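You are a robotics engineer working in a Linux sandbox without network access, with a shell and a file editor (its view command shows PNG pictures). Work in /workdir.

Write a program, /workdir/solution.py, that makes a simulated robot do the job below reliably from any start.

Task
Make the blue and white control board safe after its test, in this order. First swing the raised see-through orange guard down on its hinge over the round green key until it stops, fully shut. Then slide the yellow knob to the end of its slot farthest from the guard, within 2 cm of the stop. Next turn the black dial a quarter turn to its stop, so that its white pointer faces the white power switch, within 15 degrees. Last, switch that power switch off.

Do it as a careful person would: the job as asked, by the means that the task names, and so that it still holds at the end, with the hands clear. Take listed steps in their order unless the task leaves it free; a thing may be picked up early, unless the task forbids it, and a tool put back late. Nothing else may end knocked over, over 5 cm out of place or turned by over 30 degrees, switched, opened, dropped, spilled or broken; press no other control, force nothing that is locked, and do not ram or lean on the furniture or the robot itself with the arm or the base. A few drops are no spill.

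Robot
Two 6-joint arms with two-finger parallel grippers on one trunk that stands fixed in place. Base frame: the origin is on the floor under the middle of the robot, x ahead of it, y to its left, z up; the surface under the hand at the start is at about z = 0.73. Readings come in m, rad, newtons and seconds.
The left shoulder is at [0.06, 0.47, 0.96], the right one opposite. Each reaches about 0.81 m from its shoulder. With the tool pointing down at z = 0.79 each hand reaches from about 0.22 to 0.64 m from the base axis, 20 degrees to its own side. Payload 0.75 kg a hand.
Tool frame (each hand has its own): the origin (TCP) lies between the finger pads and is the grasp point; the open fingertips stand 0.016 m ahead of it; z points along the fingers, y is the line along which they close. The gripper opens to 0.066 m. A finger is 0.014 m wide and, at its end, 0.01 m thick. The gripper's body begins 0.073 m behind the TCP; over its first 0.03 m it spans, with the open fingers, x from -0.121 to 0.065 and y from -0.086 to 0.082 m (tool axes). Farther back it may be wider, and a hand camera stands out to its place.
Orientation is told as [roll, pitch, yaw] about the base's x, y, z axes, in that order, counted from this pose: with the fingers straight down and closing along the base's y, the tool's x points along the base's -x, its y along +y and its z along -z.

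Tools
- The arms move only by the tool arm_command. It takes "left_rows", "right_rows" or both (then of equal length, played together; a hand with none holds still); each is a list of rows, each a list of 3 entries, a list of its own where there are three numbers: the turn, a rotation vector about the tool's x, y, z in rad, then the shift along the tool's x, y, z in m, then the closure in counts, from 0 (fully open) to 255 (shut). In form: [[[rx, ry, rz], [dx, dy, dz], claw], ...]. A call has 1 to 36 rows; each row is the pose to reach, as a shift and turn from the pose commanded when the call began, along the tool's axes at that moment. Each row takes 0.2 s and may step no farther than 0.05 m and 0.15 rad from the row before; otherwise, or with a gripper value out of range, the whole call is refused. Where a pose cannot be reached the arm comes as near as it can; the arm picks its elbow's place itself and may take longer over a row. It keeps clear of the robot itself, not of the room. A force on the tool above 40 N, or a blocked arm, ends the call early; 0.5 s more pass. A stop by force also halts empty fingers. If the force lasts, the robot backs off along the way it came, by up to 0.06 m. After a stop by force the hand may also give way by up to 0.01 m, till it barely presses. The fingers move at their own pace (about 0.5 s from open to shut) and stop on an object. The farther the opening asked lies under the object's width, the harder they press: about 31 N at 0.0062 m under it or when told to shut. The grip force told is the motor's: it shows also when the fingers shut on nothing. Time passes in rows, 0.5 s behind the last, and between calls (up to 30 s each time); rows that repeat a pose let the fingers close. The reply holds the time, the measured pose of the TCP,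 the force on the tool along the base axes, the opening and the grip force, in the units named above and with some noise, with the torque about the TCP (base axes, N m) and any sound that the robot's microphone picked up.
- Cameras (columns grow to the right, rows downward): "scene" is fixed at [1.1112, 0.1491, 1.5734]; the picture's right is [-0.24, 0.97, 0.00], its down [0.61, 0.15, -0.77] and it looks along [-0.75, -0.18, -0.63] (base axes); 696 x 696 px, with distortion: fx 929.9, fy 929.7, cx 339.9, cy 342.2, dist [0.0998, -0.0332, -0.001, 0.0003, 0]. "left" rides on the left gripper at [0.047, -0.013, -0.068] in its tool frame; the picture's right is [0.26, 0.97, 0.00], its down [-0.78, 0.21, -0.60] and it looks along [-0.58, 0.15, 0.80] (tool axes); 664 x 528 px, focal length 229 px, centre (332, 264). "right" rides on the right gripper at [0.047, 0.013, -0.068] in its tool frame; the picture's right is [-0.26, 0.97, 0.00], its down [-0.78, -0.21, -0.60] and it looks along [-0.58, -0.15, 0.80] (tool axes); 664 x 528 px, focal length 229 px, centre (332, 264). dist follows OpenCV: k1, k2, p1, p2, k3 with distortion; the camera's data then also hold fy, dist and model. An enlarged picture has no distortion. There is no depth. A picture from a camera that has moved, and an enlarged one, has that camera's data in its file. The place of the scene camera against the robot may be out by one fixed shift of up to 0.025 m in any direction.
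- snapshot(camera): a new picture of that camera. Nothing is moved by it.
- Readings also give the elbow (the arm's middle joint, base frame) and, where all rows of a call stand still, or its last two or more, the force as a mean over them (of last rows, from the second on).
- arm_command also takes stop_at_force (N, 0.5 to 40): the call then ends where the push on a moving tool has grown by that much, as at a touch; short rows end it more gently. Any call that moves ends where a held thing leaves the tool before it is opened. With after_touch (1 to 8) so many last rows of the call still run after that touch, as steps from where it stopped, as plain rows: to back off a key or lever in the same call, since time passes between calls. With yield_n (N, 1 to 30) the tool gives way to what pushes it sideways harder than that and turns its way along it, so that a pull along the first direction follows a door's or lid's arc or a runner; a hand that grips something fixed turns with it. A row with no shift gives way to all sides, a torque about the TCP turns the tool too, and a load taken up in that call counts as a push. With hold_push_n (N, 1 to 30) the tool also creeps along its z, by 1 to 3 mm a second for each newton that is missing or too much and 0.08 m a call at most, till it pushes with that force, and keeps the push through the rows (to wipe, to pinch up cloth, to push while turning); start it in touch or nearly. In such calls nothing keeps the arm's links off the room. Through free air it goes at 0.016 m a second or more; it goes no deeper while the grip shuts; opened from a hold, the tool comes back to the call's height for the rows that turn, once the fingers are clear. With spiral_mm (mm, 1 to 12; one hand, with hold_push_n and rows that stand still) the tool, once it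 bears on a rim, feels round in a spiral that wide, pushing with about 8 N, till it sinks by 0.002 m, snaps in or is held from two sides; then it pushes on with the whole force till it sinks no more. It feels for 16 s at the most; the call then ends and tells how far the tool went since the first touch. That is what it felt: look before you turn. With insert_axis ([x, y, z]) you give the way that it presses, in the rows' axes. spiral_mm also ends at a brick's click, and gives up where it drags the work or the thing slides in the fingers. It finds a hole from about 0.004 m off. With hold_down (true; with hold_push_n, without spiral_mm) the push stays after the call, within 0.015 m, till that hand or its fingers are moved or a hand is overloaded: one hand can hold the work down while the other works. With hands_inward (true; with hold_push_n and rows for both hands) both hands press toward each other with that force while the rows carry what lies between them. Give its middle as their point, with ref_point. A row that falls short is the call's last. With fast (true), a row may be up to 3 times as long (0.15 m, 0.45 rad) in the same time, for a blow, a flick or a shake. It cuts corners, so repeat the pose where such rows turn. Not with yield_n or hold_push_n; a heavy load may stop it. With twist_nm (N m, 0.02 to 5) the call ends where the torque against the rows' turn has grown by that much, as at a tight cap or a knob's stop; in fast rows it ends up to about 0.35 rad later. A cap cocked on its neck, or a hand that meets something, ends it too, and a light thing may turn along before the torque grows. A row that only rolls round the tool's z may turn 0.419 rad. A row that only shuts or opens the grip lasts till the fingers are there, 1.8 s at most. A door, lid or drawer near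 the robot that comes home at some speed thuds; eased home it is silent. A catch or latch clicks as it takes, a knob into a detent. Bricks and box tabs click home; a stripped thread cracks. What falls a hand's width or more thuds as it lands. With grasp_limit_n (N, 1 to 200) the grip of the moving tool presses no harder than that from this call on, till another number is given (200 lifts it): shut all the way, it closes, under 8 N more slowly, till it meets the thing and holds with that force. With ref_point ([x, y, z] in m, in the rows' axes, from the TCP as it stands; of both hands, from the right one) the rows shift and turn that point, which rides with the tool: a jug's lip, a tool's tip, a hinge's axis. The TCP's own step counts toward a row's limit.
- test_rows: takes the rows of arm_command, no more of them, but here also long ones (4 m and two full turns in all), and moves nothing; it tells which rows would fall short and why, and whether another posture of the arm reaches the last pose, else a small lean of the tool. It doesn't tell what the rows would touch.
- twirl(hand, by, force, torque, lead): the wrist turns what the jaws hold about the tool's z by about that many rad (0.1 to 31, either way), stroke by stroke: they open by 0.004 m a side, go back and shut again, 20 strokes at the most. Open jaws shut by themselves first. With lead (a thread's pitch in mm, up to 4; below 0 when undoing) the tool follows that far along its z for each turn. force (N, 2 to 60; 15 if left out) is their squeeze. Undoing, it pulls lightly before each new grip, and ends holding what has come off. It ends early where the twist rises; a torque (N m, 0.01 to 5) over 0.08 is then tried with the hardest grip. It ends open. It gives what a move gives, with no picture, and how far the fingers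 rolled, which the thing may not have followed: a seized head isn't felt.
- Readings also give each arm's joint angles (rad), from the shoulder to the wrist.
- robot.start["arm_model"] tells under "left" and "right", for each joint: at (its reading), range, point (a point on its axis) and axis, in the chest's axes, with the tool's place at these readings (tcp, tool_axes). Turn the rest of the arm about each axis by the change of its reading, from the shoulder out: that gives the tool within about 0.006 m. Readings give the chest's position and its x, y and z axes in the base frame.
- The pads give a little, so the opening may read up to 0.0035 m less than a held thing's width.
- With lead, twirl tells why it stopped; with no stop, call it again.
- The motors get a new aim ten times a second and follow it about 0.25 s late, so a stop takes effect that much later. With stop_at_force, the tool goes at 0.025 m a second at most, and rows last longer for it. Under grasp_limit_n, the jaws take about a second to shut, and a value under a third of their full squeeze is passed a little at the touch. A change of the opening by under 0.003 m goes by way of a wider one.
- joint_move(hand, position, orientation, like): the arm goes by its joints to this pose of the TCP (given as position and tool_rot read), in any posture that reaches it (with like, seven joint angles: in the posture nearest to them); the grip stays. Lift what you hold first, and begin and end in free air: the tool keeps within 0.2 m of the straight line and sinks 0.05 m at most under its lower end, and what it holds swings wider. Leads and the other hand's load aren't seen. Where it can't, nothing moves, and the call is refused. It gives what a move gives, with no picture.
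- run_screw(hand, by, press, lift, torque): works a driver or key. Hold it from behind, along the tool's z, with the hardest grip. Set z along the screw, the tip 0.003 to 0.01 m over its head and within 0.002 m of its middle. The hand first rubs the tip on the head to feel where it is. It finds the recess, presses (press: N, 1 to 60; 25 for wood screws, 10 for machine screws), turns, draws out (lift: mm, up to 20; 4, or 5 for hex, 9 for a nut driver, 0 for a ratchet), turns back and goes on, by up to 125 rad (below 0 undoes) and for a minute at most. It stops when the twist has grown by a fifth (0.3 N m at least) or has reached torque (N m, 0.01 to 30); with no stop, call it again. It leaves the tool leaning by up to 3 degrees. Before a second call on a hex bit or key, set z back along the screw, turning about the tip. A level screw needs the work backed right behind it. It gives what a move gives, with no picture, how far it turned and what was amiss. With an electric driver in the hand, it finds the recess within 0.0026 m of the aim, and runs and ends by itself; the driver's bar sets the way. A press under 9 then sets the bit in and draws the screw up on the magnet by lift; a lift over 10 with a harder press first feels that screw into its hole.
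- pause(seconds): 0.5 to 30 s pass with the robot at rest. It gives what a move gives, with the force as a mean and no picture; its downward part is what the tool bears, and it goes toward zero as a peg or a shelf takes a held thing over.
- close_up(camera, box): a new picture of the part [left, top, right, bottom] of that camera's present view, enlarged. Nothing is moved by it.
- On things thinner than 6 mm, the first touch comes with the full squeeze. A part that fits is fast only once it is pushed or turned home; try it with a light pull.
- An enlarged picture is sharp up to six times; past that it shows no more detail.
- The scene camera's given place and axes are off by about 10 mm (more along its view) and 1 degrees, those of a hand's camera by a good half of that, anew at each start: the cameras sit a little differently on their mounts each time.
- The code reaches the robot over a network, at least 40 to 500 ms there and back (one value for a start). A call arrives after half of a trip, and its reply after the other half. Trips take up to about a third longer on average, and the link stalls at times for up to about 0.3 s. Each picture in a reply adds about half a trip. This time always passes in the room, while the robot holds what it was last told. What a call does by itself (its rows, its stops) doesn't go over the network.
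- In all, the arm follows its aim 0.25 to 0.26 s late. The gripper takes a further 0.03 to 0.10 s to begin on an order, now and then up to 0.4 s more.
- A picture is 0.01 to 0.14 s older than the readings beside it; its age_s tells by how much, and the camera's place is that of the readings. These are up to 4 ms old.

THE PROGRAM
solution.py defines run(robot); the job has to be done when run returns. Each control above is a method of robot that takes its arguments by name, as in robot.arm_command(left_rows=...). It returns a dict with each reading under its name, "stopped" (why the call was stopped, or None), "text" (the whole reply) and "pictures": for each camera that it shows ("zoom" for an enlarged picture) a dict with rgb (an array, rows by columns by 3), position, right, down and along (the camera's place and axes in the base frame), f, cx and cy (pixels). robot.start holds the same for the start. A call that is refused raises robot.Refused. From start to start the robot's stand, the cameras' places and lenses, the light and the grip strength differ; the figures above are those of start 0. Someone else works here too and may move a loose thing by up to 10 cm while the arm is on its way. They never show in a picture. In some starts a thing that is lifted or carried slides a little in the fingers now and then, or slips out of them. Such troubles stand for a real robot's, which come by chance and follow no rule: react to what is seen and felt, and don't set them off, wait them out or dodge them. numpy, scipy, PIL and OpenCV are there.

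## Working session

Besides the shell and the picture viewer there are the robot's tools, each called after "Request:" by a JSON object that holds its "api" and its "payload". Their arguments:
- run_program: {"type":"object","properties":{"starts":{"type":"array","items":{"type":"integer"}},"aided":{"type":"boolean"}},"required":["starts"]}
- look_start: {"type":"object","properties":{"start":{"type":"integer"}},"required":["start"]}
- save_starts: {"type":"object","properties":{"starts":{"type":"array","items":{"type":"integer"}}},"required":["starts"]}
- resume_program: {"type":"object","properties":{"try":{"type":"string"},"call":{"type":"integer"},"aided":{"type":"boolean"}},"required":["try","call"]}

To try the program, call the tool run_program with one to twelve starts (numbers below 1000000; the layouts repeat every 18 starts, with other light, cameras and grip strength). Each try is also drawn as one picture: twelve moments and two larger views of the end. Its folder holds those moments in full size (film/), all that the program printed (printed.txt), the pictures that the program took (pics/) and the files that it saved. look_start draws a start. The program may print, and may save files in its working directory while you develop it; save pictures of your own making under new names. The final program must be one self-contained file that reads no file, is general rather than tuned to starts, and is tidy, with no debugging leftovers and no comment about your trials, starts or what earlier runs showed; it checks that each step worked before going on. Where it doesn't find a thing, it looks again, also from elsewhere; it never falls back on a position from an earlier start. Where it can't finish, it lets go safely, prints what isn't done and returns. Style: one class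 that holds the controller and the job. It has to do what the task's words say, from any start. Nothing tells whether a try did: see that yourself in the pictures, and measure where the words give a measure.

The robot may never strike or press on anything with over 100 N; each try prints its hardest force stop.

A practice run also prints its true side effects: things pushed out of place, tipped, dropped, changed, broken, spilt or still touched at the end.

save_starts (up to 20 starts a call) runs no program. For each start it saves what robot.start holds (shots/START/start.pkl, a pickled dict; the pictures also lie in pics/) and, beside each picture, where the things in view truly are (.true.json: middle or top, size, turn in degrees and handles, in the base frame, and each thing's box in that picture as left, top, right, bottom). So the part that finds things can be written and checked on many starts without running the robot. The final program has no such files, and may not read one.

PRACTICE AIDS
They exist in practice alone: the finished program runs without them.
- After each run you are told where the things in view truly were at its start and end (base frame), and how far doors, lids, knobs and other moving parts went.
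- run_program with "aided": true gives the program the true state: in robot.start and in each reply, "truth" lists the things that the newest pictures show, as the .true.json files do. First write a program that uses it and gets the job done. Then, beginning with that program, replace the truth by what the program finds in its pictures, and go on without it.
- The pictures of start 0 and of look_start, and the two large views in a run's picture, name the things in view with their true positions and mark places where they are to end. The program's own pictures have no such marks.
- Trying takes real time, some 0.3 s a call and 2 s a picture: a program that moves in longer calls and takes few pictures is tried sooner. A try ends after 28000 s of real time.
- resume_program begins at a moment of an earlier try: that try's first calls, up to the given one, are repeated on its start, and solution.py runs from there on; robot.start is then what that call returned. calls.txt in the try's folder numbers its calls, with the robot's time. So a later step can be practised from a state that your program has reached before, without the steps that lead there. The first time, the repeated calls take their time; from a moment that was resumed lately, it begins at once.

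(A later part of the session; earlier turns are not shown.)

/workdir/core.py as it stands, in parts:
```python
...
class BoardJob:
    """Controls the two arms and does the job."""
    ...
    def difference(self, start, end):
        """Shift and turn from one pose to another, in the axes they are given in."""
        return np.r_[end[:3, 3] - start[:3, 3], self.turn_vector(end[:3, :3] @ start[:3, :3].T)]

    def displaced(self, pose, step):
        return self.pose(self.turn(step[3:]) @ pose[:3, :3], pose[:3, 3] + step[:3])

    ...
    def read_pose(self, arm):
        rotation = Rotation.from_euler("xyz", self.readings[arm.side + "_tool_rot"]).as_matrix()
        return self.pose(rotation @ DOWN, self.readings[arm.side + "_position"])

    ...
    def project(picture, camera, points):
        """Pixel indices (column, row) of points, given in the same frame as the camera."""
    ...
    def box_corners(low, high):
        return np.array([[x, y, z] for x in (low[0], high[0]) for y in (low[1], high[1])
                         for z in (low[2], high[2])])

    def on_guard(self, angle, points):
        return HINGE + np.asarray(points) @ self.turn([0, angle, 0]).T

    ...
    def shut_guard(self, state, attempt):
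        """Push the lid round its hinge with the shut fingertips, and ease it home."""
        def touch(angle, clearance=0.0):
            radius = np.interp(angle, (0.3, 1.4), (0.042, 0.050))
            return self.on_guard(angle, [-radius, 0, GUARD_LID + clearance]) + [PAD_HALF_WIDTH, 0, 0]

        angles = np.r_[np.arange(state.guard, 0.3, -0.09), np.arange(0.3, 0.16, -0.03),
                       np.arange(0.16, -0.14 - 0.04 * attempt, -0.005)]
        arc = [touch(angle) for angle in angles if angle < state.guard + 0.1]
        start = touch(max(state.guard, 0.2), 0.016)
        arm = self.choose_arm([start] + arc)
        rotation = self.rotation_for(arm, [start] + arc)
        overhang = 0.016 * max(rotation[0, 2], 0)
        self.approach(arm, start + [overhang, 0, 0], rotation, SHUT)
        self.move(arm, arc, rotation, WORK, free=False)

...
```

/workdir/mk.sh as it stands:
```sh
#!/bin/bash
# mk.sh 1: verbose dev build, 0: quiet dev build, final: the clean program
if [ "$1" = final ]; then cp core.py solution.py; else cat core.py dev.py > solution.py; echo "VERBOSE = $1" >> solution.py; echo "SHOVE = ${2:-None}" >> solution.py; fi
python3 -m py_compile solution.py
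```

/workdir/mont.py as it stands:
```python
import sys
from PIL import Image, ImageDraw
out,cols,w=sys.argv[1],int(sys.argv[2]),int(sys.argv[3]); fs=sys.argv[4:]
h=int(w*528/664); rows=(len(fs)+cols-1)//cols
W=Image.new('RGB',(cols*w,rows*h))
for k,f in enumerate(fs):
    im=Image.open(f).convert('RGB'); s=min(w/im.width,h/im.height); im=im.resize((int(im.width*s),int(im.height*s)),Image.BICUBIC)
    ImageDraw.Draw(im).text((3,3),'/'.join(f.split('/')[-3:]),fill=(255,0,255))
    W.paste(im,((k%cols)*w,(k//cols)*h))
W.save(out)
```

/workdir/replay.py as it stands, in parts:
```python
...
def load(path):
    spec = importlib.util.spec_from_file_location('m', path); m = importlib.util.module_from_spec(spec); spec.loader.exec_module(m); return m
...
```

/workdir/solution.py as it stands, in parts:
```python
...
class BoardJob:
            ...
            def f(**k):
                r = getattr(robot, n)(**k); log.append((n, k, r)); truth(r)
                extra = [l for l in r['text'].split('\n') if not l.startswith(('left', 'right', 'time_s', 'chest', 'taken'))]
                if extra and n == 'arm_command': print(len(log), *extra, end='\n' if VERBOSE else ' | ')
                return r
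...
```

Request:
{"api": "run_program", "payload": {"starts": [9,10,11,12,13,14,15,16,17,18,21,25], "aided": true}}

```text
start 9: the program ran to its end; ended at 119 s after 59 calls; force stops 0; side effects: none; picture: runs/015_start9/film.png
truly, at the start (base frame, m): test key guard middle [0.369, -0.081, 0.8], turned to 105.0 degrees (shut 0.0, open 105.0); trial board slider middle [0.32, -0.006, 0.779], slid to 0.07 (shut 0.0, open 0.07); trial board dial middle [0.389, -0.013, 0.78], turned to 90.0 degrees (shut 0.0, open 180.0); trial board power switch middle [0.395, 0.054, 0.774], turned to 9.0 degrees (shut -9.0, open 9.0); test key middle [0.328, -0.081, 0.775], slid to -0.0 (shut 0.0, open 0.003); trial board middle [0.359, -0.021, 0.753], turned -90.0 degrees
truly, at the end (base frame, m): test key guard middle [0.327, -0.079, 0.784], turned to -0.0 degrees (shut 0.0, open 105.0); trial board slider middle [0.317, 0.066, 0.779], slid to 0.0 (shut 0.0, open 0.07); trial board dial middle [0.388, -0.01, 0.78], turned to 0.0 degrees (shut 0.0, open 180.0); trial board power switch middle [0.392, 0.057, 0.774], turned to -9.0 degrees (shut -9.0, open 9.0); test key middle [0.328, -0.079, 0.775], slid to -0.0 (shut 0.0, open 0.003); trial board middle [0.358, -0.019, 0.753], turned -89.0 degrees
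truly, parts that move: test key guard turns from 0 (shut) to 105 (open) degrees: 105 at the start, -0 to 105 on the way, -0 at the end; trial board slider slides from 0 (shut) to 70 (open) mm: 70 at the start, -0 to 70 on the way, 0 at the end; trial board dial turns from 0 (shut) to 180 (open) degrees: 90 at the start, -0 to 90 on the way, 0 at the end; trial board power switch turns from -9 (shut) to 9 (open) degrees: 9 at the start, -9 to 9 on the way, -9 at the end; test key slides from 0 (shut) to 3 (open) mm: -0 at the start, -0 to -0 on the way, -0 at the end
S 104.0 15.0 -0.5 True | 14 heard: thud | S 2.0 15.0 -0.5 True | S 0.0 85.0 -1.1 True | 41 heard: click | S 0.0 86.0 88.5 True | 54 heard: click | S 0.0 85.0 88.4 False | Done: guard shut, knob at its far stop, dial at its stop, power off.
looks 21.8/217 0.5/226 2.3/138 c0.4/112 2.5/223 4.7/208 c1.8/179 1.7/230 4.9/192 c1.2/140 3.2/230 5.6/171 c1.2/99 1.3/231 maxF 27

start 10: the program ran to its end; ended at 116 s after 58 calls; force stops 0; side effects: none; picture: runs/015_start10/film.png
truly, at the start (base frame, m): test key guard middle [0.419, -0.081, 0.8], turned to 105.0 degrees (shut 0.0, open 105.0); trial board slider middle [0.37, -0.006, 0.779], slid to 0.07 (shut 0.0, open 0.07); trial board dial middle [0.439, -0.013, 0.78], turned to 90.0 degrees (shut 0.0, open 180.0); trial board power switch middle [0.445, 0.054, 0.774], turned to 9.0 degrees (shut -9.0, open 9.0); trial board middle [0.409, -0.021, 0.753], turned -90.0 degrees; test key middle [0.378, -0.081, 0.775], slid to -0.0 (shut 0.0, open 0.003)
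truly, at the end (base frame, m): test key guard middle [0.377, -0.081, 0.784], turned to -0.0 degrees (shut 0.0, open 105.0); trial board slider middle [0.37, 0.063, 0.779], slid to 0.0 (shut 0.0, open 0.07); trial board dial middle [0.439, -0.013, 0.78], turned to 0.0 degrees (shut 0.0, open 180.0); trial board power switch middle [0.445, 0.054, 0.774], turned to -9.0 degrees (shut -9.0, open 9.0); test key middle [0.378, -0.081, 0.775], slid to -0.0 (shut 0.0, open 0.003); trial board middle [0.409, -0.021, 0.753], turned -90.0 degrees
truly, parts that move: test key guard turns from 0 (shut) to 105 (open) degrees: 105 at the start, -0 to 105 on the way, -0 at the end; trial board slider slides from 0 (shut) to 70 (open) mm: 70 at the start, -0 to 70 on the way, 0 at the end; trial board dial turns from 0 (shut) to 180 (open) degrees: 90 at the start, -0 to 90 on the way, 0 at the end; trial board power switch turns from -9 (shut) to 9 (open) degrees: 9 at the start, -9 to 9 on the way, -9 at the end; test key slides from 0 (shut) to 3 (open) mm: -0 at the start, -0 to -0 on the way, -0 at the end
S 104.0 15.0 0.2 True | 15 heard: thud | S 0.0 15.0 0.4 True | S 0.0 85.0 -0.7 True | 41 heard: click | S 0.0 86.0 88.2 True | 53 heard: click | S 0.0 85.0 88.2 False | Done: guard shut, knob at its far stop, dial at its stop, power off.
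looks 25.0/231 0.1/238 2.1/140 c1.9/98 1.4/238 3.9/201 c1.0/183 1.7/231 3.3/178 c0.9/135 3.0/230 2.1/144 c2.5/73 5.3/231 maxF 32

start 11: the program ran to its end; ended at 117 s after 65 calls; force stops 0; side effects: none; picture: runs/015_start11/film.png
truly, at the start (base frame, m): test key guard middle [0.369, -0.081, 0.8], turned to 105.0 degrees (shut 0.0, open 105.0); trial board slider middle [0.32, -0.006, 0.779], slid to 0.07 (shut 0.0, open 0.07); trial board dial middle [0.389, -0.013, 0.78], turned to 90.0 degrees (shut 0.0, open 180.0); trial board power switch middle [0.395, 0.054, 0.774], turned to 9.0 degrees (shut -9.0, open 9.0); test key middle [0.328, -0.081, 0.775], slid to -0.0 (shut 0.0, open 0.003); trial board middle [0.359, -0.021, 0.753], turned -90.0 degrees
truly, at the end (base frame, m): test key guard middle [0.327, -0.081, 0.784], turned to -0.0 degrees (shut 0.0, open 105.0); trial board slider middle [0.321, 0.064, 0.779], slid to 0.0 (shut 0.0, open 0.07); trial board dial middle [0.389, -0.013, 0.78], turned to 0.0 degrees (shut 0.0, open 180.0); trial board power switch middle [0.396, 0.054, 0.774], turned to -9.0 degrees (shut -9.0, open 9.0); test key middle [0.328, -0.081, 0.775], slid to -0.0 (shut 0.0, open 0.003); trial board middle [0.359, -0.021, 0.753], turned -90.0 degrees
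truly, parts that move: test key guard turns from 0 (shut) to 105 (open) degrees: 105 at the start, -0 to 105 on the way, -0 at the end; trial board slider slides from 0 (shut) to 70 (open) mm: 70 at the start, -0 to 70 on the way, 0 at the end; trial board dial turns from 0 (shut) to 180 (open) degrees: 90 at the start, -0 to 90 on the way, 0 at the end; trial board power switch turns from -9 (shut) to 9 (open) degrees: 9 at the start, -9 to 9 on the way, -9 at the end; test key slides from 0 (shut) to 3 (open) mm: -0 at the start, -0 to -0 on the way, -0 at the end
S 104.0 15.0 0.3 True | S -1.0 15.0 0.4 True | S 1.0 85.0 -0.8 True | 47 heard: click | S 1.0 85.0 88.5 True | 60 heard: click | S 0.0 86.0 88.5 False | Done: guard shut, knob at its far stop, dial at its stop, power off.
looks 22.7/224 0.5/228 1.7/140 c0.8/93 1.7/228 7.2/188 c1.1/156 1.9/229 8.3/177 0.1/182 c0.5/125 1.2/227 6.5/172 c0.4/84 2.8/231 maxF 28

start 12: the program ran to its end; ended at 121 s after 72 calls; force stops 0; side effects: none; picture: runs/015_start12/film.png
truly, at the start (base frame, m): test key guard middle [0.419, -0.081, 0.8], turned to 105.0 degrees (shut 0.0, open 105.0); trial board slider middle [0.37, -0.006, 0.779], slid to 0.07 (shut 0.0, open 0.07); trial board dial middle [0.439, -0.013, 0.78], turned to 90.0 degrees (shut 0.0, open 180.0); trial board power switch middle [0.445, 0.054, 0.774], turned to 9.0 degrees (shut -9.0, open 9.0); test key middle [0.378, -0.081, 0.775], slid to -0.0 (shut 0.0, open 0.003); trial board middle [0.409, -0.021, 0.753], turned -90.0 degrees
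truly, at the end (base frame, m): test key guard middle [0.376, -0.081, 0.784], turned to -0.0 degrees (shut 0.0, open 105.0); trial board slider middle [0.37, 0.064, 0.779], slid to 0.0 (shut 0.0, open 0.07); trial board dial middle [0.438, -0.013, 0.78], turned to 0.0 degrees (shut 0.0, open 180.0); trial board power switch middle [0.445, 0.054, 0.774], turned to -9.0 degrees (shut -9.0, open 9.0); test key middle [0.377, -0.081, 0.775], slid to -0.0 (shut 0.0, open 0.003); trial board middle [0.408, -0.021, 0.753], turned -90.0 degrees
truly, parts that move: test key guard turns from 0 (shut) to 105 (open) degrees: 105 at the start, -0 to 105 on the way, -0 at the end; trial board slider slides from 0 (shut) to 70 (open) mm: 70 at the start, -0 to 70 on the way, 0 at the end; trial board dial turns from 0 (shut) to 180 (open) degrees: 90 at the start, -0 to 90 on the way, 0 at the end; trial board power switch turns from -9 (shut) to 9 (open) degrees: 9 at the start, -9 to 9 on the way, -9 at the end; test key slides from 0 (shut) to 3 (open) mm: -0 at the start, -0 to -0 on the way, -0 at the end
S 104.0 16.0 0.6 True | S -1.0 15.0 0.5 True | S 1.0 85.0 -1.6 True | 51 heard: click | S 0.0 85.0 88.3 True | 67 heard: click | S 1.0 85.0 88.3 False | Done: guard shut, knob at its far stop, dial at its stop, power off.
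looks 19.9/239 0.7/236 2.1/140 c0.6/106 1.6/235 15.6/205 2.2/199 c0.2/177 2.7/231 14.0/192 0.7/194 c1.1/122 2.0/237 16.4/144 0.6/159 c2.9/77 3.8/229 maxF 31

start 13: the program ran to its end; ended at 127 s after 66 calls; force stops 0; side effects: none; picture: runs/015_start13/film.png
truly, at the start (base frame, m): test key guard middle [0.419, -0.081, 0.8], turned to 105.0 degrees (shut 0.0, open 105.0); trial board slider middle [0.37, -0.006, 0.779], slid to 0.07 (shut 0.0, open 0.07); trial board dial middle [0.439, -0.013, 0.78], turned to 90.0 degrees (shut 0.0, open 180.0); trial board power switch middle [0.445, 0.054, 0.774], turned to 9.0 degrees (shut -9.0, open 9.0); test key middle [0.378, -0.081, 0.775], slid to -0.0 (shut 0.0, open 0.003); trial board middle [0.409, -0.021, 0.753], turned -90.0 degrees
truly, at the end (base frame, m): test key guard middle [0.374, -0.082, 0.784], turned to -0.0 degrees (shut 0.0, open 105.0); trial board slider middle [0.369, 0.063, 0.779], slid to 0.0 (shut 0.0, open 0.07); trial board dial middle [0.437, -0.015, 0.78], turned to 0.0 degrees (shut 0.0, open 180.0); trial board power switch middle [0.443, 0.052, 0.774], turned to -9.0 degrees (shut -9.0, open 9.0); test key middle [0.376, -0.082, 0.775], slid to -0.0 (shut 0.0, open 0.003); trial board middle [0.407, -0.023, 0.753], turned -90.0 degrees
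truly, parts that move: test key guard turns from 0 (shut) to 105 (open) degrees: 105 at the start, -0 to 105 on the way, -0 at the end; trial board slider slides from 0 (shut) to 70 (open) mm: 70 at the start, -0 to 70 on the way, 0 at the end; trial board dial turns from 0 (shut) to 180 (open) degrees: 90 at the start, -0 to 90 on the way, 0 at the end; trial board power switch turns from -9 (shut) to 9 (open) degrees: 9 at the start, -9 to 9 on the way, -9 at the end; test key slides from 0 (shut) to 3 (open) mm: -0 at the start, -0 to -0 on the way, -0 at the end
S 104.0 15.0 0.5 True | S -1.0 15.0 0.5 True | S 0.0 85.0 -1.0 True | 48 heard: click | S -1.0 86.0 88.7 True | 61 heard: click | S 0.0 85.0 87.7 False | Done: guard shut, knob at its far stop, dial at its stop, power off.
looks 31.4/224 2.8/219 2.8/131 c0.8/80 1.0/221 9.7/216 1.5/208 c0.3/180 1.5/238 8.3/172 0.5/172 c0.8/100 1.1/226 10.1/178 c1.4/118 2.0/239 maxF 29

start 14: the program ran to its end; ended at 131 s after 64 calls; force stops 0; side effects: none; picture: runs/015_start14/film.png
truly, at the start (base frame, m): test key guard middle [0.419, -0.081, 0.8], turned to 105.0 degrees (shut 0.0, open 105.0); trial board slider middle [0.37, -0.006, 0.779], slid to 0.07 (shut 0.0, open 0.07); trial board dial middle [0.439, -0.013, 0.78], turned to 90.0 degrees (shut 0.0, open 180.0); trial board power switch middle [0.445, 0.054, 0.774], turned to 9.0 degrees (shut -9.0, open 9.0); test key middle [0.378, -0.081, 0.775], slid to -0.0 (shut 0.0, open 0.003); trial board middle [0.409, -0.021, 0.753], turned -90.0 degrees
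truly, at the end (base frame, m): test key guard middle [0.376, -0.082, 0.784], turned to -0.0 degrees (shut 0.0, open 105.0); trial board slider middle [0.37, 0.063, 0.779], slid to 0.0 (shut 0.0, open 0.07); trial board dial middle [0.439, -0.015, 0.78], turned to 0.0 degrees (shut 0.0, open 180.0); trial board power switch middle [0.445, 0.052, 0.774], turned to -9.0 degrees (shut -9.0, open 9.0); test key middle [0.377, -0.082, 0.775], slid to -0.0 (shut 0.0, open 0.003); trial board middle [0.409, -0.023, 0.753], turned -91.0 degrees
truly, parts that move: test key guard turns from 0 (shut) to 105 (open) degrees: 105 at the start, -0 to 105 on the way, -0 at the end; trial board slider slides from 0 (shut) to 70 (open) mm: 70 at the start, -0 to 70 on the way, 0 at the end; trial board dial turns from 0 (shut) to 180 (open) degrees: 90 at the start, -0 to 90 on the way, 0 at the end; trial board power switch turns from -9 (shut) to 9 (open) degrees: 9 at the start, -9 to 9 on the way, -9 at the end; test key slides from 0 (shut) to 3 (open) mm: -0 at the start, -0 to -0 on the way, -0 at the end
S 104.0 15.0 0.2 True | S 0.0 15.0 0.3 True | S 0.0 85.0 -1.4 True | 45 heard: click | S 0.0 86.0 88.1 True | 59 heard: click | S 0.0 85.0 87.9 False | Done: guard shut, knob at its far stop, dial at its stop, power off.
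looks 20.3/242 0.9/243 1.6/143 c2.2/102 2.0/240 4.5/210 c1.4/180 1.7/238 4.0/193 c1.2/131 3.7/243 5.8/167 c1.2/95 3.1/237 maxF 33

start 15: the program ran to its end; ended at 141 s after 63 calls; force stops 0; side effects: none; picture: runs/015_start15/film.png
truly, at the start (base frame, m): test key guard middle [0.419, -0.081, 0.8], turned to 105.0 degrees (shut 0.0, open 105.0); trial board slider middle [0.37, -0.006, 0.779], slid to 0.07 (shut 0.0, open 0.07); trial board dial middle [0.439, -0.013, 0.78], turned to 90.0 degrees (shut 0.0, open 180.0); trial board power switch middle [0.445, 0.054, 0.774], turned to 9.0 degrees (shut -9.0, open 9.0); test key middle [0.378, -0.081, 0.775], slid to -0.0 (shut 0.0, open 0.003); trial board middle [0.409, -0.021, 0.753], turned -90.0 degrees
truly, at the end (base frame, m): test key guard middle [0.377, -0.081, 0.784], turned to -0.0 degrees (shut 0.0, open 105.0); trial board slider middle [0.37, 0.064, 0.779], slid to 0.0 (shut 0.0, open 0.07); trial board dial middle [0.439, -0.013, 0.78], turned to 0.0 degrees (shut 0.0, open 180.0); trial board power switch middle [0.445, 0.054, 0.774], turned to -9.0 degrees (shut -9.0, open 9.0); test key middle [0.378, -0.081, 0.775], slid to -0.0 (shut 0.0, open 0.003); trial board middle [0.409, -0.021, 0.753], turned -90.0 degrees
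truly, parts that move: test key guard turns from 0 (shut) to 105 (open) degrees: 105 at the start, -0 to 105 on the way, -0 at the end; trial board slider slides from 0 (shut) to 70 (open) mm: 70 at the start, -0 to 70 on the way, 0 at the end; trial board dial turns from 0 (shut) to 180 (open) degrees: 90 at the start, -0 to 90.3 on the way, 0 at the end; trial board power switch turns from -9 (shut) to 9 (open) degrees: 9 at the start, -9 to 9 on the way, -9 at the end; test key slides from 0 (shut) to 3 (open) mm: -0 at the start, -0 to -0 on the way, -0 at the end
S 104.0 15.0 0.3 True | 16 heard: thud | S 2.0 15.0 0.1 True | S 0.0 85.0 -1.0 True | 44 heard: click | S 0.0 86.0 88.2 True | 58 heard: click | S 0.0 86.0 88.1 False | Done: guard shut, knob at its far stop, dial at its stop, power off.
looks 15.2/233 0.6/225 1.9/144 c1.1/117 2.6/223 4.9/199 c1.1/173 1.4/233 4.8/201 c1.2/132 3.2/230 3.9/138 c2.7/81 3.7/237 maxF 31

start 16: the program ran to its end; ended at 122 s after 62 calls; force stops 0; side effects: none; picture: runs/015_start16/film.png
truly, at the start (base frame, m): test key guard middle [0.419, -0.081, 0.8], turned to 105.0 degrees (shut 0.0, open 105.0); trial board slider middle [0.37, -0.006, 0.779], slid to 0.07 (shut 0.0, open 0.07); trial board dial middle [0.439, -0.013, 0.78], turned to 90.0 degrees (shut 0.0, open 180.0); trial board power switch middle [0.445, 0.054, 0.774], turned to 9.0 degrees (shut -9.0, open 9.0); test key middle [0.378, -0.081, 0.775], slid to -0.0 (shut 0.0, open 0.003); trial board middle [0.409, -0.021, 0.753], turned -90.0 degrees
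truly, at the end (base frame, m): test key guard middle [0.376, -0.079, 0.784], turned to -0.0 degrees (shut 0.0, open 105.0); trial board slider middle [0.37, 0.066, 0.779], slid to 0.0 (shut 0.0, open 0.07); trial board dial middle [0.439, -0.011, 0.78], turned to 0.0 degrees (shut 0.0, open 180.0); trial board power switch middle [0.445, 0.056, 0.774], turned to -9.0 degrees (shut -9.0, open 9.0); test key middle [0.377, -0.079, 0.775], slid to -0.0 (shut 0.0, open 0.003); trial board middle [0.408, -0.019, 0.753], turned -90.0 degrees
truly, parts that move: test key guard turns from 0 (shut) to 105 (open) degrees: 105 at the start, -0 to 105 on the way, -0 at the end; trial board slider slides from 0 (shut) to 70 (open) mm: 70 at the start, -0 to 70 on the way, 0 at the end; trial board dial turns from 0 (shut) to 180 (open) degrees: 90 at the start, -0 to 90 on the way, 0 at the end; trial board power switch turns from -9 (shut) to 9 (open) degrees: 9 at the start, -9 to 9 on the way, -9 at the end; test key slides from 0 (shut) to 3 (open) mm: -0 at the start, -0 to -0 on the way, -0 at the end
S 104.0 15.0 0.6 True | S -1.0 15.0 0.1 True | S 0.0 85.0 -0.9 True | 42 heard: click | S -1.0 85.0 88.8 True | 57 heard: click | S 0.0 85.0 88.0 False | Done: guard shut, knob at its far stop, dial at its stop, power off.
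looks 14.9/229 2.6/120 c1.7/78 1.6/230 8.9/211 c0.8/185 3.4/236 6.8/159 c0.9/96 1.5/230 8.8/178 0.4/182 c1.5/115 2.6/238 maxF 28

start 17: the program ran to its end; ended at 104 s after 60 calls; force stops 0; side effects: none; picture: runs/015_start17/film.png
truly, at the start (base frame, m): test key guard middle [0.419, -0.081, 0.8], turned to 105.0 degrees (shut 0.0, open 105.0); trial board slider middle [0.37, -0.006, 0.779], slid to 0.07 (shut 0.0, open 0.07); trial board dial middle [0.439, -0.013, 0.78], turned to 90.0 degrees (shut 0.0, open 180.0); trial board power switch middle [0.445, 0.054, 0.774], turned to 9.0 degrees (shut -9.0, open 9.0); test key middle [0.378, -0.081, 0.775], slid to -0.0 (shut 0.0, open 0.003); trial board middle [0.409, -0.021, 0.753], turned -90.0 degrees
truly, at the end (base frame, m): test key guard middle [0.376, -0.08, 0.784], turned to -0.0 degrees (shut 0.0, open 105.0); trial board slider middle [0.371, 0.065, 0.779], slid to 0.0 (shut 0.0, open 0.07); trial board dial middle [0.439, -0.013, 0.78], turned to 0.0 degrees (shut 0.0, open 180.0); trial board power switch middle [0.446, 0.055, 0.774], turned to -9.0 degrees (shut -9.0, open 9.0); test key middle [0.377, -0.08, 0.775], slid to -0.0 (shut 0.0, open 0.003); trial board middle [0.409, -0.02, 0.753], turned -91.0 degrees
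truly, parts that move: test key guard turns from 0 (shut) to 105 (open) degrees: 105 at the start, -0 to 105 on the way, -0 at the end; trial board slider slides from 0 (shut) to 70 (open) mm: 70 at the start, -0 to 70 on the way, 0 at the end; trial board dial turns from 0 (shut) to 180 (open) degrees: 90 at the start, -0 to 90 on the way, 0 at the end; trial board power switch turns from -9 (shut) to 9 (open) degrees: 9 at the start, -9 to 9 on the way, -9 at the end; test key slides from 0 (shut) to 3 (open) mm: -0 at the start, -0 to -0 on the way, -0 at the end
S 104.0 15.0 0.5 True | 15 heard: thud | S -1.0 15.0 0.3 True | S 0.0 85.0 0.3 True | 40 heard: click | S 0.0 86.0 88.5 True | 55 heard: click | S 1.0 85.0 88.0 False | Done: guard shut, knob at its far stop, dial at its stop, power off.
looks 23.0/205 4.2/222 1.8/131 c1.8/85 2.2/231 1.5/203 c1.9/170 4.6/240 3.8/177 c1.7/113 4.1/233 9.8/175 0.5/177 c1.6/95 4.1/233 maxF 33

start 18: the program ran to its end; ended at 103 s after 60 calls; force stops 0; side effects: none; picture: runs/015_start18/film.png
truly, at the start (base frame, m): test key guard middle [0.469, -0.131, 0.8], turned to 105.0 degrees (shut 0.0, open 105.0); trial board slider middle [0.42, -0.056, 0.779], slid to 0.07 (shut 0.0, open 0.07); trial board dial middle [0.489, -0.063, 0.78], turned to 90.0 degrees (shut 0.0, open 180.0); trial board power switch middle [0.495, 0.004, 0.774], turned to 9.0 degrees (shut -9.0, open 9.0); test key middle [0.428, -0.131, 0.775], slid to -0.0 (shut 0.0, open 0.003); trial board middle [0.459, -0.071, 0.753], turned -90.0 degrees
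truly, at the end (base frame, m): test key guard middle [0.429, -0.132, 0.784], turned to -0.0 degrees (shut 0.0, open 105.0); trial board slider middle [0.419, 0.013, 0.779], slid to 0.0 (shut 0.0, open 0.07); trial board dial middle [0.49, -0.063, 0.78], turned to 0.0 degrees (shut 0.0, open 180.0); trial board power switch middle [0.494, 0.004, 0.774], turned to -9.0 degrees (shut -9.0, open 9.0); test key middle [0.43, -0.132, 0.775], slid to -0.0 (shut 0.0, open 0.003); trial board middle [0.46, -0.071, 0.753], turned -89.0 degrees
truly, parts that move: test key guard turns from 0 (shut) to 105 (open) degrees: 105 at the start, -0 to 105 on the way, -0 at the end; trial board slider slides from 0 (shut) to 70 (open) mm: 70 at the start, -0 to 70 on the way, 0 at the end; trial board dial turns from 0 (shut) to 180 (open) degrees: 90 at the start, -0 to 90 on the way, 0 at the end; trial board power switch turns from -9 (shut) to 9 (open) degrees: 9 at the start, -9 to 9 on the way, -9 at the end; test key slides from 0 (shut) to 3 (open) mm: -0 at the start, -0 to -0 on the way, -0 at the end
S 103.0 15.0 -0.1 True | 16 heard: thud | S 0.0 15.0 -0.2 True | S 0.0 86.0 -0.3 True | 42 heard: click | S 0.0 86.0 88.2 True | 55 heard: click | S -1.0 86.0 87.0 False | Done: guard shut, knob at its far stop, dial at its stop, power off.
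looks 34.1/225 0.7/234 0.7/148 c1.1/109 0.4/234 1.0/213 c1.7/182 2.6/237 2.9/187 c1.0/130 4.4/239 8.0/132 c1.6/85 3.3/234 maxF 31

start 21: the program ran to its end; ended at 127 s after 58 calls; force stops 0; side effects: none; picture: runs/015_start21/film.png
truly, at the start (base frame, m): test key guard middle [0.469, -0.131, 0.8], turned to 105.0 degrees (shut 0.0, open 105.0); trial board slider middle [0.42, -0.056, 0.779], slid to 0.07 (shut 0.0, open 0.07); trial board dial middle [0.489, -0.063, 0.78], turned to 90.0 degrees (shut 0.0, open 180.0); trial board power switch middle [0.495, 0.004, 0.774], turned to 9.0 degrees (shut -9.0, open 9.0); test key middle [0.428, -0.131, 0.775], slid to -0.0 (shut 0.0, open 0.003); trial board middle [0.459, -0.071, 0.753], turned -90.0 degrees
truly, at the end (base frame, m): test key guard middle [0.426, -0.133, 0.784], turned to -0.0 degrees (shut 0.0, open 105.0); trial board slider middle [0.42, 0.013, 0.779], slid to 0.0 (shut 0.0, open 0.07); trial board dial middle [0.488, -0.065, 0.78], turned to 0.0 degrees (shut 0.0, open 180.0); trial board power switch middle [0.495, 0.002, 0.774], turned to -9.0 degrees (shut -9.0, open 9.0); test key middle [0.427, -0.133, 0.775], slid to -0.0 (shut 0.0, open 0.003); trial board middle [0.458, -0.073, 0.753], turned -91.0 degrees
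truly, parts that move: test key guard turns from 0 (shut) to 105 (open) degrees: 105 at the start, -0 to 105 on the way, -0 at the end; trial board slider slides from 0 (shut) to 70 (open) mm: 70 at the start, -0 to 70 on the way, 0 at the end; trial board dial turns from 0 (shut) to 180 (open) degrees: 90 at the start, -0 to 90 on the way, 0 at the end; trial board power switch turns from -9 (shut) to 9 (open) degrees: 9 at the start, -9 to 9 on the way, -9 at the end; test key slides from 0 (shut) to 3 (open) mm: -0 at the start, -0 to -0 on the way, -0 at the end
S 103.0 15.0 -0.1 True | S -1.0 15.0 -0.1 True | S 0.0 85.0 -0.0 True | 39 heard: click | S 1.0 85.0 88.3 True | 53 heard: click | S 0.0 85.0 86.7 False | Done: guard shut, knob at its far stop, dial at its stop, power off.
looks 12.0/238 1.4/141 c0.5/104 1.9/230 0.3/209 c1.1/173 1.4/239 1.6/191 c0.9/128 1.3/231 5.3/149 c0.4/131 2.0/241 maxF 31

start 25: the program ran to its end; ended at 116 s after 61 calls; force stops 0; side effects: none; picture: runs/015_start25/film.png
truly, at the start (base frame, m): test key guard middle [0.369, -0.081, 0.8], turned to 105.0 degrees (shut 0.0, open 105.0); trial board slider middle [0.32, -0.006, 0.779], slid to 0.07 (shut 0.0, open 0.07); trial board dial middle [0.389, -0.013, 0.78], turned to 90.0 degrees (shut 0.0, open 180.0); trial board power switch middle [0.395, 0.054, 0.774], turned to 9.0 degrees (shut -9.0, open 9.0); test key middle [0.328, -0.081, 0.775], slid to -0.0 (shut 0.0, open 0.003); trial board middle [0.359, -0.021, 0.753], turned -90.0 degrees
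truly, at the end (base frame, m): test key guard middle [0.326, -0.08, 0.784], turned to -0.0 degrees (shut 0.0, open 105.0); trial board slider middle [0.319, 0.065, 0.779], slid to 0.0 (shut 0.0, open 0.07); trial board dial middle [0.389, -0.012, 0.78], turned to 0.0 degrees (shut 0.0, open 180.0); trial board power switch middle [0.394, 0.056, 0.774], turned to -9.0 degrees (shut -9.0, open 9.0); test key middle [0.328, -0.08, 0.775], slid to -0.0 (shut 0.0, open 0.003); trial board middle [0.359, -0.02, 0.753], turned -90.0 degrees
truly, parts that move: test key guard turns from 0 (shut) to 105 (open) degrees: 105 at the start, -0 to 105 on the way, -0 at the end; trial board slider slides from 0 (shut) to 70 (open) mm: 70 at the start, -0 to 70 on the way, 0 at the end; trial board dial turns from 0 (shut) to 180 (open) degrees: 90 at the start, -0 to 90 on the way, 0 at the end; trial board power switch turns from -9 (shut) to 9 (open) degrees: 9 at the start, -9 to 9 on the way, -9 at the end; test key slides from 0 (shut) to 3 (open) mm: -0 at the start, -0 to -0 on the way, -0 at the end
S 104.0 15.0 -0.3 True | S 0.0 15.0 -0.5 True | S 0.0 85.0 -0.9 True | 44 heard: click | S 0.0 86.0 88.3 True | 56 heard: click | S 0.0 85.0 88.3 False | Done: guard shut, knob at its far stop, dial at its stop, power off.
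looks 33.5/227 1.0/233 1.3/148 c0.7/115 0.4/234 18.4/195 1.8/205 c1.2/179 1.8/236 3.0/174 c1.3/119 3.1/233 3.3/165 c2.1/96 4.0/236 maxF 29
```

```bash
cd /workdir && cat > t_guard.py <<'EOF'
import glob, pickle, numpy as np, core, cv2
from types import SimpleNamespace
from PIL import Image
errs = []
for run in sorted(glob.glob('runs/01[245]_*')):
    st, log, reads = pickle.load(open(run + '/log.pkl', 'rb'))
    J = core.BoardJob.__new__(core.BoardJob)
    for i, (p, cam, T, s) in enumerate(reads):
        e = np.degrees(s['guard']) - T['guard']
        errs.append((round(e), T['guard']))
        if T['guard'] < 50 and e > 1.5:
            print(run, i, e, T['guard'], p['rgb'].shape)
            im = p['rgb'].copy()
            for box in core.GUARD_BOXES:
                h = cv2.convexHull(np.int32(16 * J.project(p, cam, J.on_guard(0, J.box_corners(*box)))))
                cv2.polylines(im, [h], True, (0, 255, 0), 1, shift=4)
            Image.fromarray(im).save(f'/tmp/g_{run[5:]}_{i}.png')
from collections import Counter
print(sorted(Counter(errs).items()))
EOF
python3 t_guard.py; python3 mont.py m.png 2 600 /tmp/g_*.png
```

```text
runs/014_start2 3 2.0 -0.0 (528, 664, 3)
runs/014_start2 4 2.0 -0.0 (528, 664, 3)
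runs/015_start15 1 2.0 -0.0 (528, 664, 3)
runs/015_start9 1 2.0 -0.0 (528, 664, 3)
[((-2, 105.0), 12), ((-1, -0.0), 22), ((-1, 105.0), 11), ((0, -0.0), 52), ((1, -0.0), 9), ((2, -0.0), 4)]
```

View /workdir/m.png

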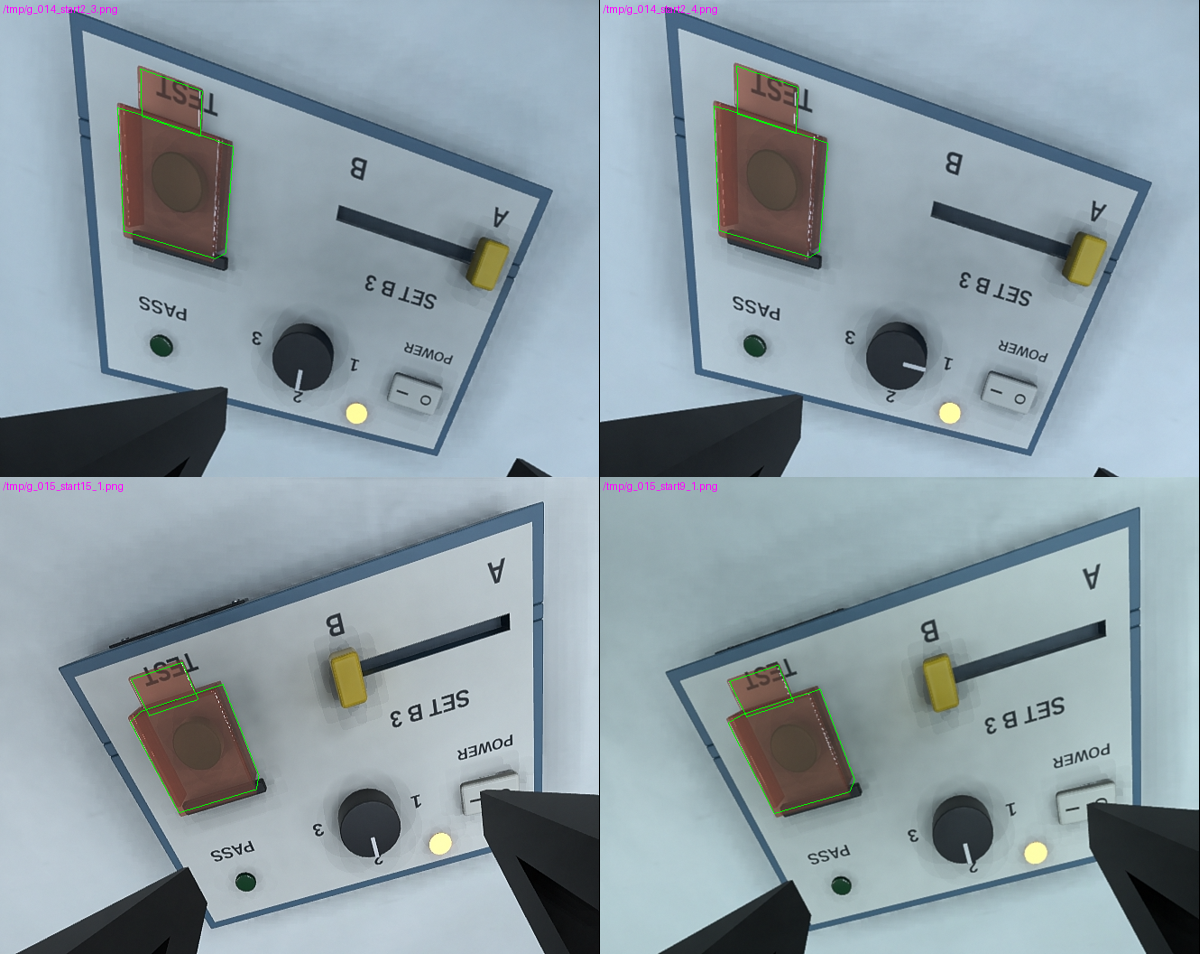

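```bash
cd /workdir && sed -i 's/-0.14 - 0.04 \* attempt, -0.005)/-0.14 - 0.04 * attempt, -0.006)/' core.py && cat > faults.py <<'EOF'

_Base = BoardJob
class BoardJob(_Base):
    mode = None; done = set()
    def find_board(self):
        if self.mode is None:
            super().find_board()
            self.mode = FAULTS[int(round((self.board[0, 3] - 0.359) / 0.05))]
            print('MODE', self.mode)
            if 'blind' not in self.mode: return
            self.board = None
        super().find_board()
    def adopt_board(self, picture, camera):
        if self.mode and 'blind' in self.mode and picture['rgb'].shape[0] == 696: return False
        return super().adopt_board(picture, camera)
    def follow(self, arm, goals, speed, claw=None, free=True, **options):
        import inspect
        step = [f.function for f in inspect.stack() if f.function in ('shut_guard', 'slide_knob', 'turn_dial', 'switch_off')]
        inrise = any(f.function in ('rise', 'park') for f in inspect.stack())
        if step and not free and not inrise and step[0] not in self.done:
            self.done.add(step[0])
            if 'partial' in self.mode:
                if len(goals) > 1: goals = goals[:22 if step[0] == 'shut_guard' else len(goals) * 2 // 3]
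                else: goals = [self.displaced(self.read_pose(arm), 0.55 * self.difference(self.read_pose(arm), goals[0]))]
            if 'stop' in self.mode: options['stop_at_force'] = 1.0
        super().follow(arm, goals, speed, claw, free, **options)
EOF
./mk.sh 0; cat faults.py >> solution.py; echo "FAULTS = {2: 'partial', 0: 'blind partial', 1: 'stop'}" >> solution.py
```

```text
(no output)
```

Request:
{"api": "run_program", "payload": {"starts": [36,37,38], "aided": true}}

```text
start 36: the program ran to its end; ended at 185 s after 113 calls; force stops 0; side effects: none; picture: runs/016_start36/film.png
truly, at the start (base frame, m): test key guard middle [0.469, -0.131, 0.8], turned to 105.0 degrees (shut 0.0, open 105.0); trial board slider middle [0.42, -0.056, 0.779], slid to 0.07 (shut 0.0, open 0.07); trial board dial middle [0.489, -0.063, 0.78], turned to 90.0 degrees (shut 0.0, open 180.0); trial board power switch middle [0.495, 0.004, 0.774], turned to 9.0 degrees (shut -9.0, open 9.0); test key middle [0.428, -0.131, 0.775], slid to -0.0 (shut 0.0, open 0.003); trial board middle [0.459, -0.071, 0.753], turned -90.0 degrees
truly, at the end (base frame, m): test key guard middle [0.427, -0.133, 0.784], turned to -0.0 degrees (shut 0.0, open 105.0); trial board slider middle [0.42, 0.012, 0.779], slid to 0.0 (shut 0.0, open 0.07); trial board dial middle [0.489, -0.065, 0.78], turned to 0.0 degrees (shut 0.0, open 180.0); trial board power switch middle [0.495, 0.002, 0.774], turned to -9.0 degrees (shut -9.0, open 9.0); test key middle [0.428, -0.133, 0.775], slid to -0.0 (shut 0.0, open 0.003); trial board middle [0.459, -0.073, 0.753], turned -90.0 degrees
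truly, parts that move: test key guard turns from 0 (shut) to 105 (open) degrees: 105 at the start, -0 to 105 on the way, -0 at the end; trial board slider slides from 0 (shut) to 70 (open) mm: 70 at the start, 0 to 70 on the way, 0 at the end; trial board dial turns from 0 (shut) to 180 (open) degrees: 90 at the start, -0 to 90 on the way, 0 at the end; trial board power switch turns from -9 (shut) to 9 (open) degrees: 9 at the start, -9 to 9 on the way, -9 at the end; test key slides from 0 (shut) to 3 (open) mm: -0 at the start, -0 to -0 on the way, -0 at the end
MODE stop
S 103.0 15.0 0.1 True | 15 stopped in row 1 (right hand): the force on the tool changed by as much as was asked; the commanded pose now lies on the row's line, as far along as the tool got | Starting over from a new look: the right arm stopped: stopped in row 1 (right hand): the force on the tool changed by as much as was asked; the commanded pose now lies on the row's line, as far along as the tool got
S 101.0 15.0 -0.6 True | S 0.0 15.0 -0.6 True | 40 stopped in row 1 (right hand): the force on the tool changed by as much as was asked; the commanded pose now lies on the row's line, as far along as the tool got | Starting over from a new look: the right arm stopped: stopped in row 1 (right hand): the force on the tool changed by as much as was asked; the commanded pose now lies on the row's line, as far along as the tool got
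S 1.0 15.0 1.0 True | S 2.0 85.0 1.1 True | 64 stopped in row 1 (right hand): the force on the tool changed by as much as was asked; the commanded pose now lies on the row's line, as far along as the tool got | Starting over from a new look: the right arm stopped: stopped in row 1 (right hand): the force on the tool changed by as much as was asked; the commanded pose now lies on the row's line, as far along as the tool got
S 0.0 86.0 0.4 True | 79 heard: click | S 0.0 86.0 88.5 True | 94 stopped in row 1 (left hand): the force on the tool changed by as much as was asked; the commanded pose now lies on the row's line, as far along as the tool got | Starting over from a new look: the left arm stopped: stopped in row 1 (left hand): the force on the tool changed by as much as was asked; the commanded pose now lies on the row's line, as far along as the tool got
S 0.0 86.0 86.7 True | 108 heard: click | S 0.0 86.0 87.0 False | Done: guard shut, knob at its far stop, dial at its stop, power off.
looks 41.7/217 0.6/223 2.6/143 c0.6/108 2.5/231 2.7/144 c0.7/106 2.8/232 1.3/205 c1.2/178 3.2/227 2.4/205 c1.0/181 3.5/229 3.7/180 c0.9/125 3.5/223 2.4/180 0.2/182 c1.3/126 4.1/228 8.6/175 0.5/176 c0.7/134 3.3/240 2.9/170 c1.0/135 3.7/244 maxF 30

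start 37: the program ran to its end; ended at 189 s after 126 calls; force stops 0; side effects: none; picture: runs/016_start37/film.png
truly, at the start (base frame, m): test key guard middle [0.369, -0.081, 0.8], turned to 105.0 degrees (shut 0.0, open 105.0); trial board slider middle [0.32, -0.006, 0.779], slid to 0.07 (shut 0.0, open 0.07); trial board dial middle [0.389, -0.013, 0.78], turned to 90.0 degrees (shut 0.0, open 180.0); trial board power switch middle [0.395, 0.054, 0.774], turned to 9.0 degrees (shut -9.0, open 9.0); test key middle [0.328, -0.081, 0.775], slid to -0.0 (shut 0.0, open 0.003); trial board middle [0.359, -0.021, 0.753], turned -90.0 degrees
truly, at the end (base frame, m): test key guard middle [0.332, -0.079, 0.784], turned to -0.0 degrees (shut 0.0, open 105.0); trial board slider middle [0.312, 0.064, 0.779], slid to 0.0 (shut 0.0, open 0.07); trial board dial middle [0.388, -0.006, 0.78], turned to 0.0 degrees (shut 0.0, open 180.0); trial board power switch middle [0.387, 0.062, 0.774], turned to -9.0 degrees (shut -9.0, open 9.0); test key middle [0.333, -0.079, 0.775], slid to -0.0 (shut 0.0, open 0.003); trial board middle [0.358, -0.017, 0.753], turned -85.0 degrees
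truly, parts that move: test key guard turns from 0 (shut) to 105 (open) degrees: 105 at the start, -0 to 105 on the way, -0 at the end; trial board slider slides from 0 (shut) to 70 (open) mm: 70 at the start, -0 to 70 on the way, 0 at the end; trial board dial turns from 0 (shut) to 180 (open) degrees: 90 at the start, -0 to 90 on the way, 0 at the end; trial board power switch turns from -9 (shut) to 9 (open) degrees: 9 at the start, -9 to 9 on the way, -9 at the end; test key slides from 0 (shut) to 3 (open) mm: -0 at the start, -0 to -0 on the way, -0 at the end
MODE blind partial
S 103.0 15.0 -0.2 True | S 8.0 15.0 -0.5 True | S 2.0 15.0 -1.0 True | S 1.0 50.0 -0.8 True | S 0.0 86.0 0.3 True | S 1.0 86.0 59.3 True | 92 heard: click | S 0.0 86.0 88.3 True | S 1.0 86.0 88.1 True | 121 heard: click | S 1.0 86.0 88.0 False | Done: guard shut, knob at its far stop, dial at its stop, power off.
looks 11.3/227 2.1/143 c0.4/109 2.2/225 1.6/187 c0.6/160 1.9/236 6.4/203 c1.2/181 1.6/238 1.4/216 c0.5/183 3.2/240 7.5/183 0.2/184 c0.6/138 1.6/234 0.9/176 c0.9/146 2.0/229 12.5/183 0.8/182 c1.4/113 8.0/235 8.2/177 c1.2/115 7.2/236 maxF 33

start 38: the program ran to its end; ended at 197 s after 116 calls; force stops 0; side effects: none; picture: runs/016_start38/film.png
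truly, at the start (base frame, m): test key guard middle [0.419, -0.081, 0.8], turned to 105.0 degrees (shut 0.0, open 105.0); trial board slider middle [0.37, -0.006, 0.779], slid to 0.07 (shut 0.0, open 0.07); trial board dial middle [0.439, -0.013, 0.78], turned to 90.0 degrees (shut 0.0, open 180.0); trial board power switch middle [0.445, 0.054, 0.774], turned to 9.0 degrees (shut -9.0, open 9.0); trial board middle [0.409, -0.021, 0.753], turned -90.0 degrees; test key middle [0.378, -0.081, 0.775], slid to -0.0 (shut 0.0, open 0.003)
truly, at the end (base frame, m): test key guard middle [0.376, -0.084, 0.784], turned to -0.0 degrees (shut 0.0, open 105.0); trial board slider middle [0.37, 0.062, 0.779], slid to 0.0 (shut 0.0, open 0.07); trial board dial middle [0.438, -0.016, 0.78], turned to 0.0 degrees (shut 0.0, open 180.0); trial board power switch middle [0.445, 0.051, 0.774], turned to -9.0 degrees (shut -9.0, open 9.0); test key middle [0.377, -0.084, 0.775], slid to -0.0 (shut 0.0, open 0.003); trial board middle [0.408, -0.024, 0.753], turned -91.0 degrees
truly, parts that move: test key guard turns from 0 (shut) to 105 (open) degrees: 105 at the start, -0 to 105 on the way, -0 at the end; trial board slider slides from 0 (shut) to 70 (open) mm: 70 at the start, -0 to 70 on the way, 0 at the end; trial board dial turns from 0 (shut) to 180 (open) degrees: 90 at the start, -0 to 90 on the way, 0 at the end; trial board power switch turns from -9 (shut) to 9 (open) degrees: 9 at the start, -9 to 9 on the way, -9 at the end; test key slides from 0 (shut) to 3 (open) mm: -0 at the start, -0 to -0 on the way, -0 at the end
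MODE stop
S 104.0 15.0 0.2 True | 16 stopped in row 2 (right hand): the force on the tool changed by as much as was asked; the commanded pose now lies on the row's line, as far along as the tool got | Starting over from a new look: the right arm stopped: stopped in row 2 (right hand): the force on the tool changed by as much as was asked; the commanded pose now lies on the row's line, as far along as the tool got
S 102.0 15.0 -0.2 True | S 0.0 15.0 -0.5 True | 45 stopped in row 1 (right hand): the force on the tool changed by as much as was asked; the commanded pose now lies on the row's line, as far along as the tool got | Starting over from a new look: the right arm stopped: stopped in row 1 (right hand): the force on the tool changed by as much as was asked; the commanded pose now lies on the row's line, as far along as the tool got
S -1.0 16.0 1.2 True | S 0.0 85.0 1.4 True | 73 stopped in row 1 (right hand): the force on the tool changed by as much as was asked; the commanded pose now lies on the row's line, as far along as the tool got | Starting over from a new look: the right arm stopped: stopped in row 1 (right hand): the force on the tool changed by as much as was asked; the commanded pose now lies on the row's line, as far along as the tool got
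S 0.0 86.0 0.5 True | 86 heard: click | S 0.0 85.0 88.3 True | 101 stopped in row 1 (left hand): the force on the tool changed by as much as was asked; the commanded pose now lies on the row's line, as far along as the tool got | Starting over from a new look: the left arm stopped: stopped in row 1 (left hand): the force on the tool changed by as much as was asked; the commanded pose now lies on the row's line, as far along as the tool got
S 0.0 86.0 87.9 True | 111 heard: click | S 0.0 86.0 87.8 False | Done: guard shut, knob at its far stop, dial at its stop, power off.
looks 21.5/221 0.3/235 2.6/139 c0.6/107 3.2/236 2.2/141 c0.8/116 3.1/236 0.6/203 c1.3/176 1.2/232 1.6/204 c1.2/163 0.4/236 0.7/203 c0.9/141 1.3/232 1.5/202 c0.8/136 1.9/236 9.3/135 1.0/159 c1.6/93 3.5/237 2.6/163 c1.5/90 3.6/238 maxF 32
```

```bash
cd /workdir && awk 'length > 100 {print FILENAME": "FNR": "length}' core.py; python3 -m pyflakes core.py 2>&1 | head; python3 - <<'EOF'
import re, ast
s = open('/workdir/core.py').read()
t = ast.parse(s)
names = [n.id for node in t.body if isinstance(node, ast.Assign) for n in ast.walk(node.targets[0]) if isinstance(n, ast.Name)]
print('unused consts', [n for n in names if len(re.findall(r'\b' + n + r'\b', s)) < 2])
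print('unused defs', [f.name for f in ast.walk(t) if isinstance(f, ast.FunctionDef) and len(re.findall(r'\b' + f.name + r'\b', s)) < 2])
print(len(s.splitlines()), 'lines')
EOF
grep -n -i "truth\|open(\|pickle\|trial\|debug" core.py; awk 'length > 100 {print FNR": "$0}' core.py
```

```text
core.py: 31: 102
core.py: 224: 101
core.py: 393: 107
core.py: 423: 105
core.py: 464: 105
core.py: 562: 102
core.py: 627: 101
core.py: 657: 104
core.py: 720: 105
core.py: 721: 109
python3.13: No module named pyflakes
unused consts []
unused defs ['__init__']
736 lines
31: FINGER_CORNERS = np.array([[0.0096, 0.0019, 0.0157], [0.0096, -0.0002, 0.0157], [0, -0.0002, 0.0157]])
224:             self.follow(arm, [self.displaced(pose, np.r_[0, 0, missing, 0, 0, 0])], 0.08, free=False)
393:         camera, fits, covariance = self.fit_edges(picture, camera, self.board_outline, (6, 4, 2.5), spread)
423:             scores = cv2.matchTemplate(cv2.warpAffine(bluish, warp, (size, size)), pattern, cv2.TM_CCORR)
464:         mount, fits, _ = self.fit_edges(picture, self.displaced(arm.stated_mount, np.r_[shift, 0, 0, 0]),
562:         shine = (self.colours(picture, self.project(picture, camera, face)) / white).mean(axis=(0, 2))
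627:             return self.on_guard(angle, [-radius, 0, GUARD_LID + clearance]) + [PAD_HALF_WIDTH, 0, 0]
657:         headings = self.outward(arm, point) + sweep * np.linspace(-0.5, 0.5, 2 + int(abs(sweep) / 0.07))
720:             ("slide the knob", "knob", lambda place: place > SLOT_FAR - KNOB_TOLERANCE, self.slide_knob),
721:             ("turn the dial", "dial", lambda angle: abs(angle - DIAL_STOP) < DIAL_TOLERANCE, self.turn_dial),
```

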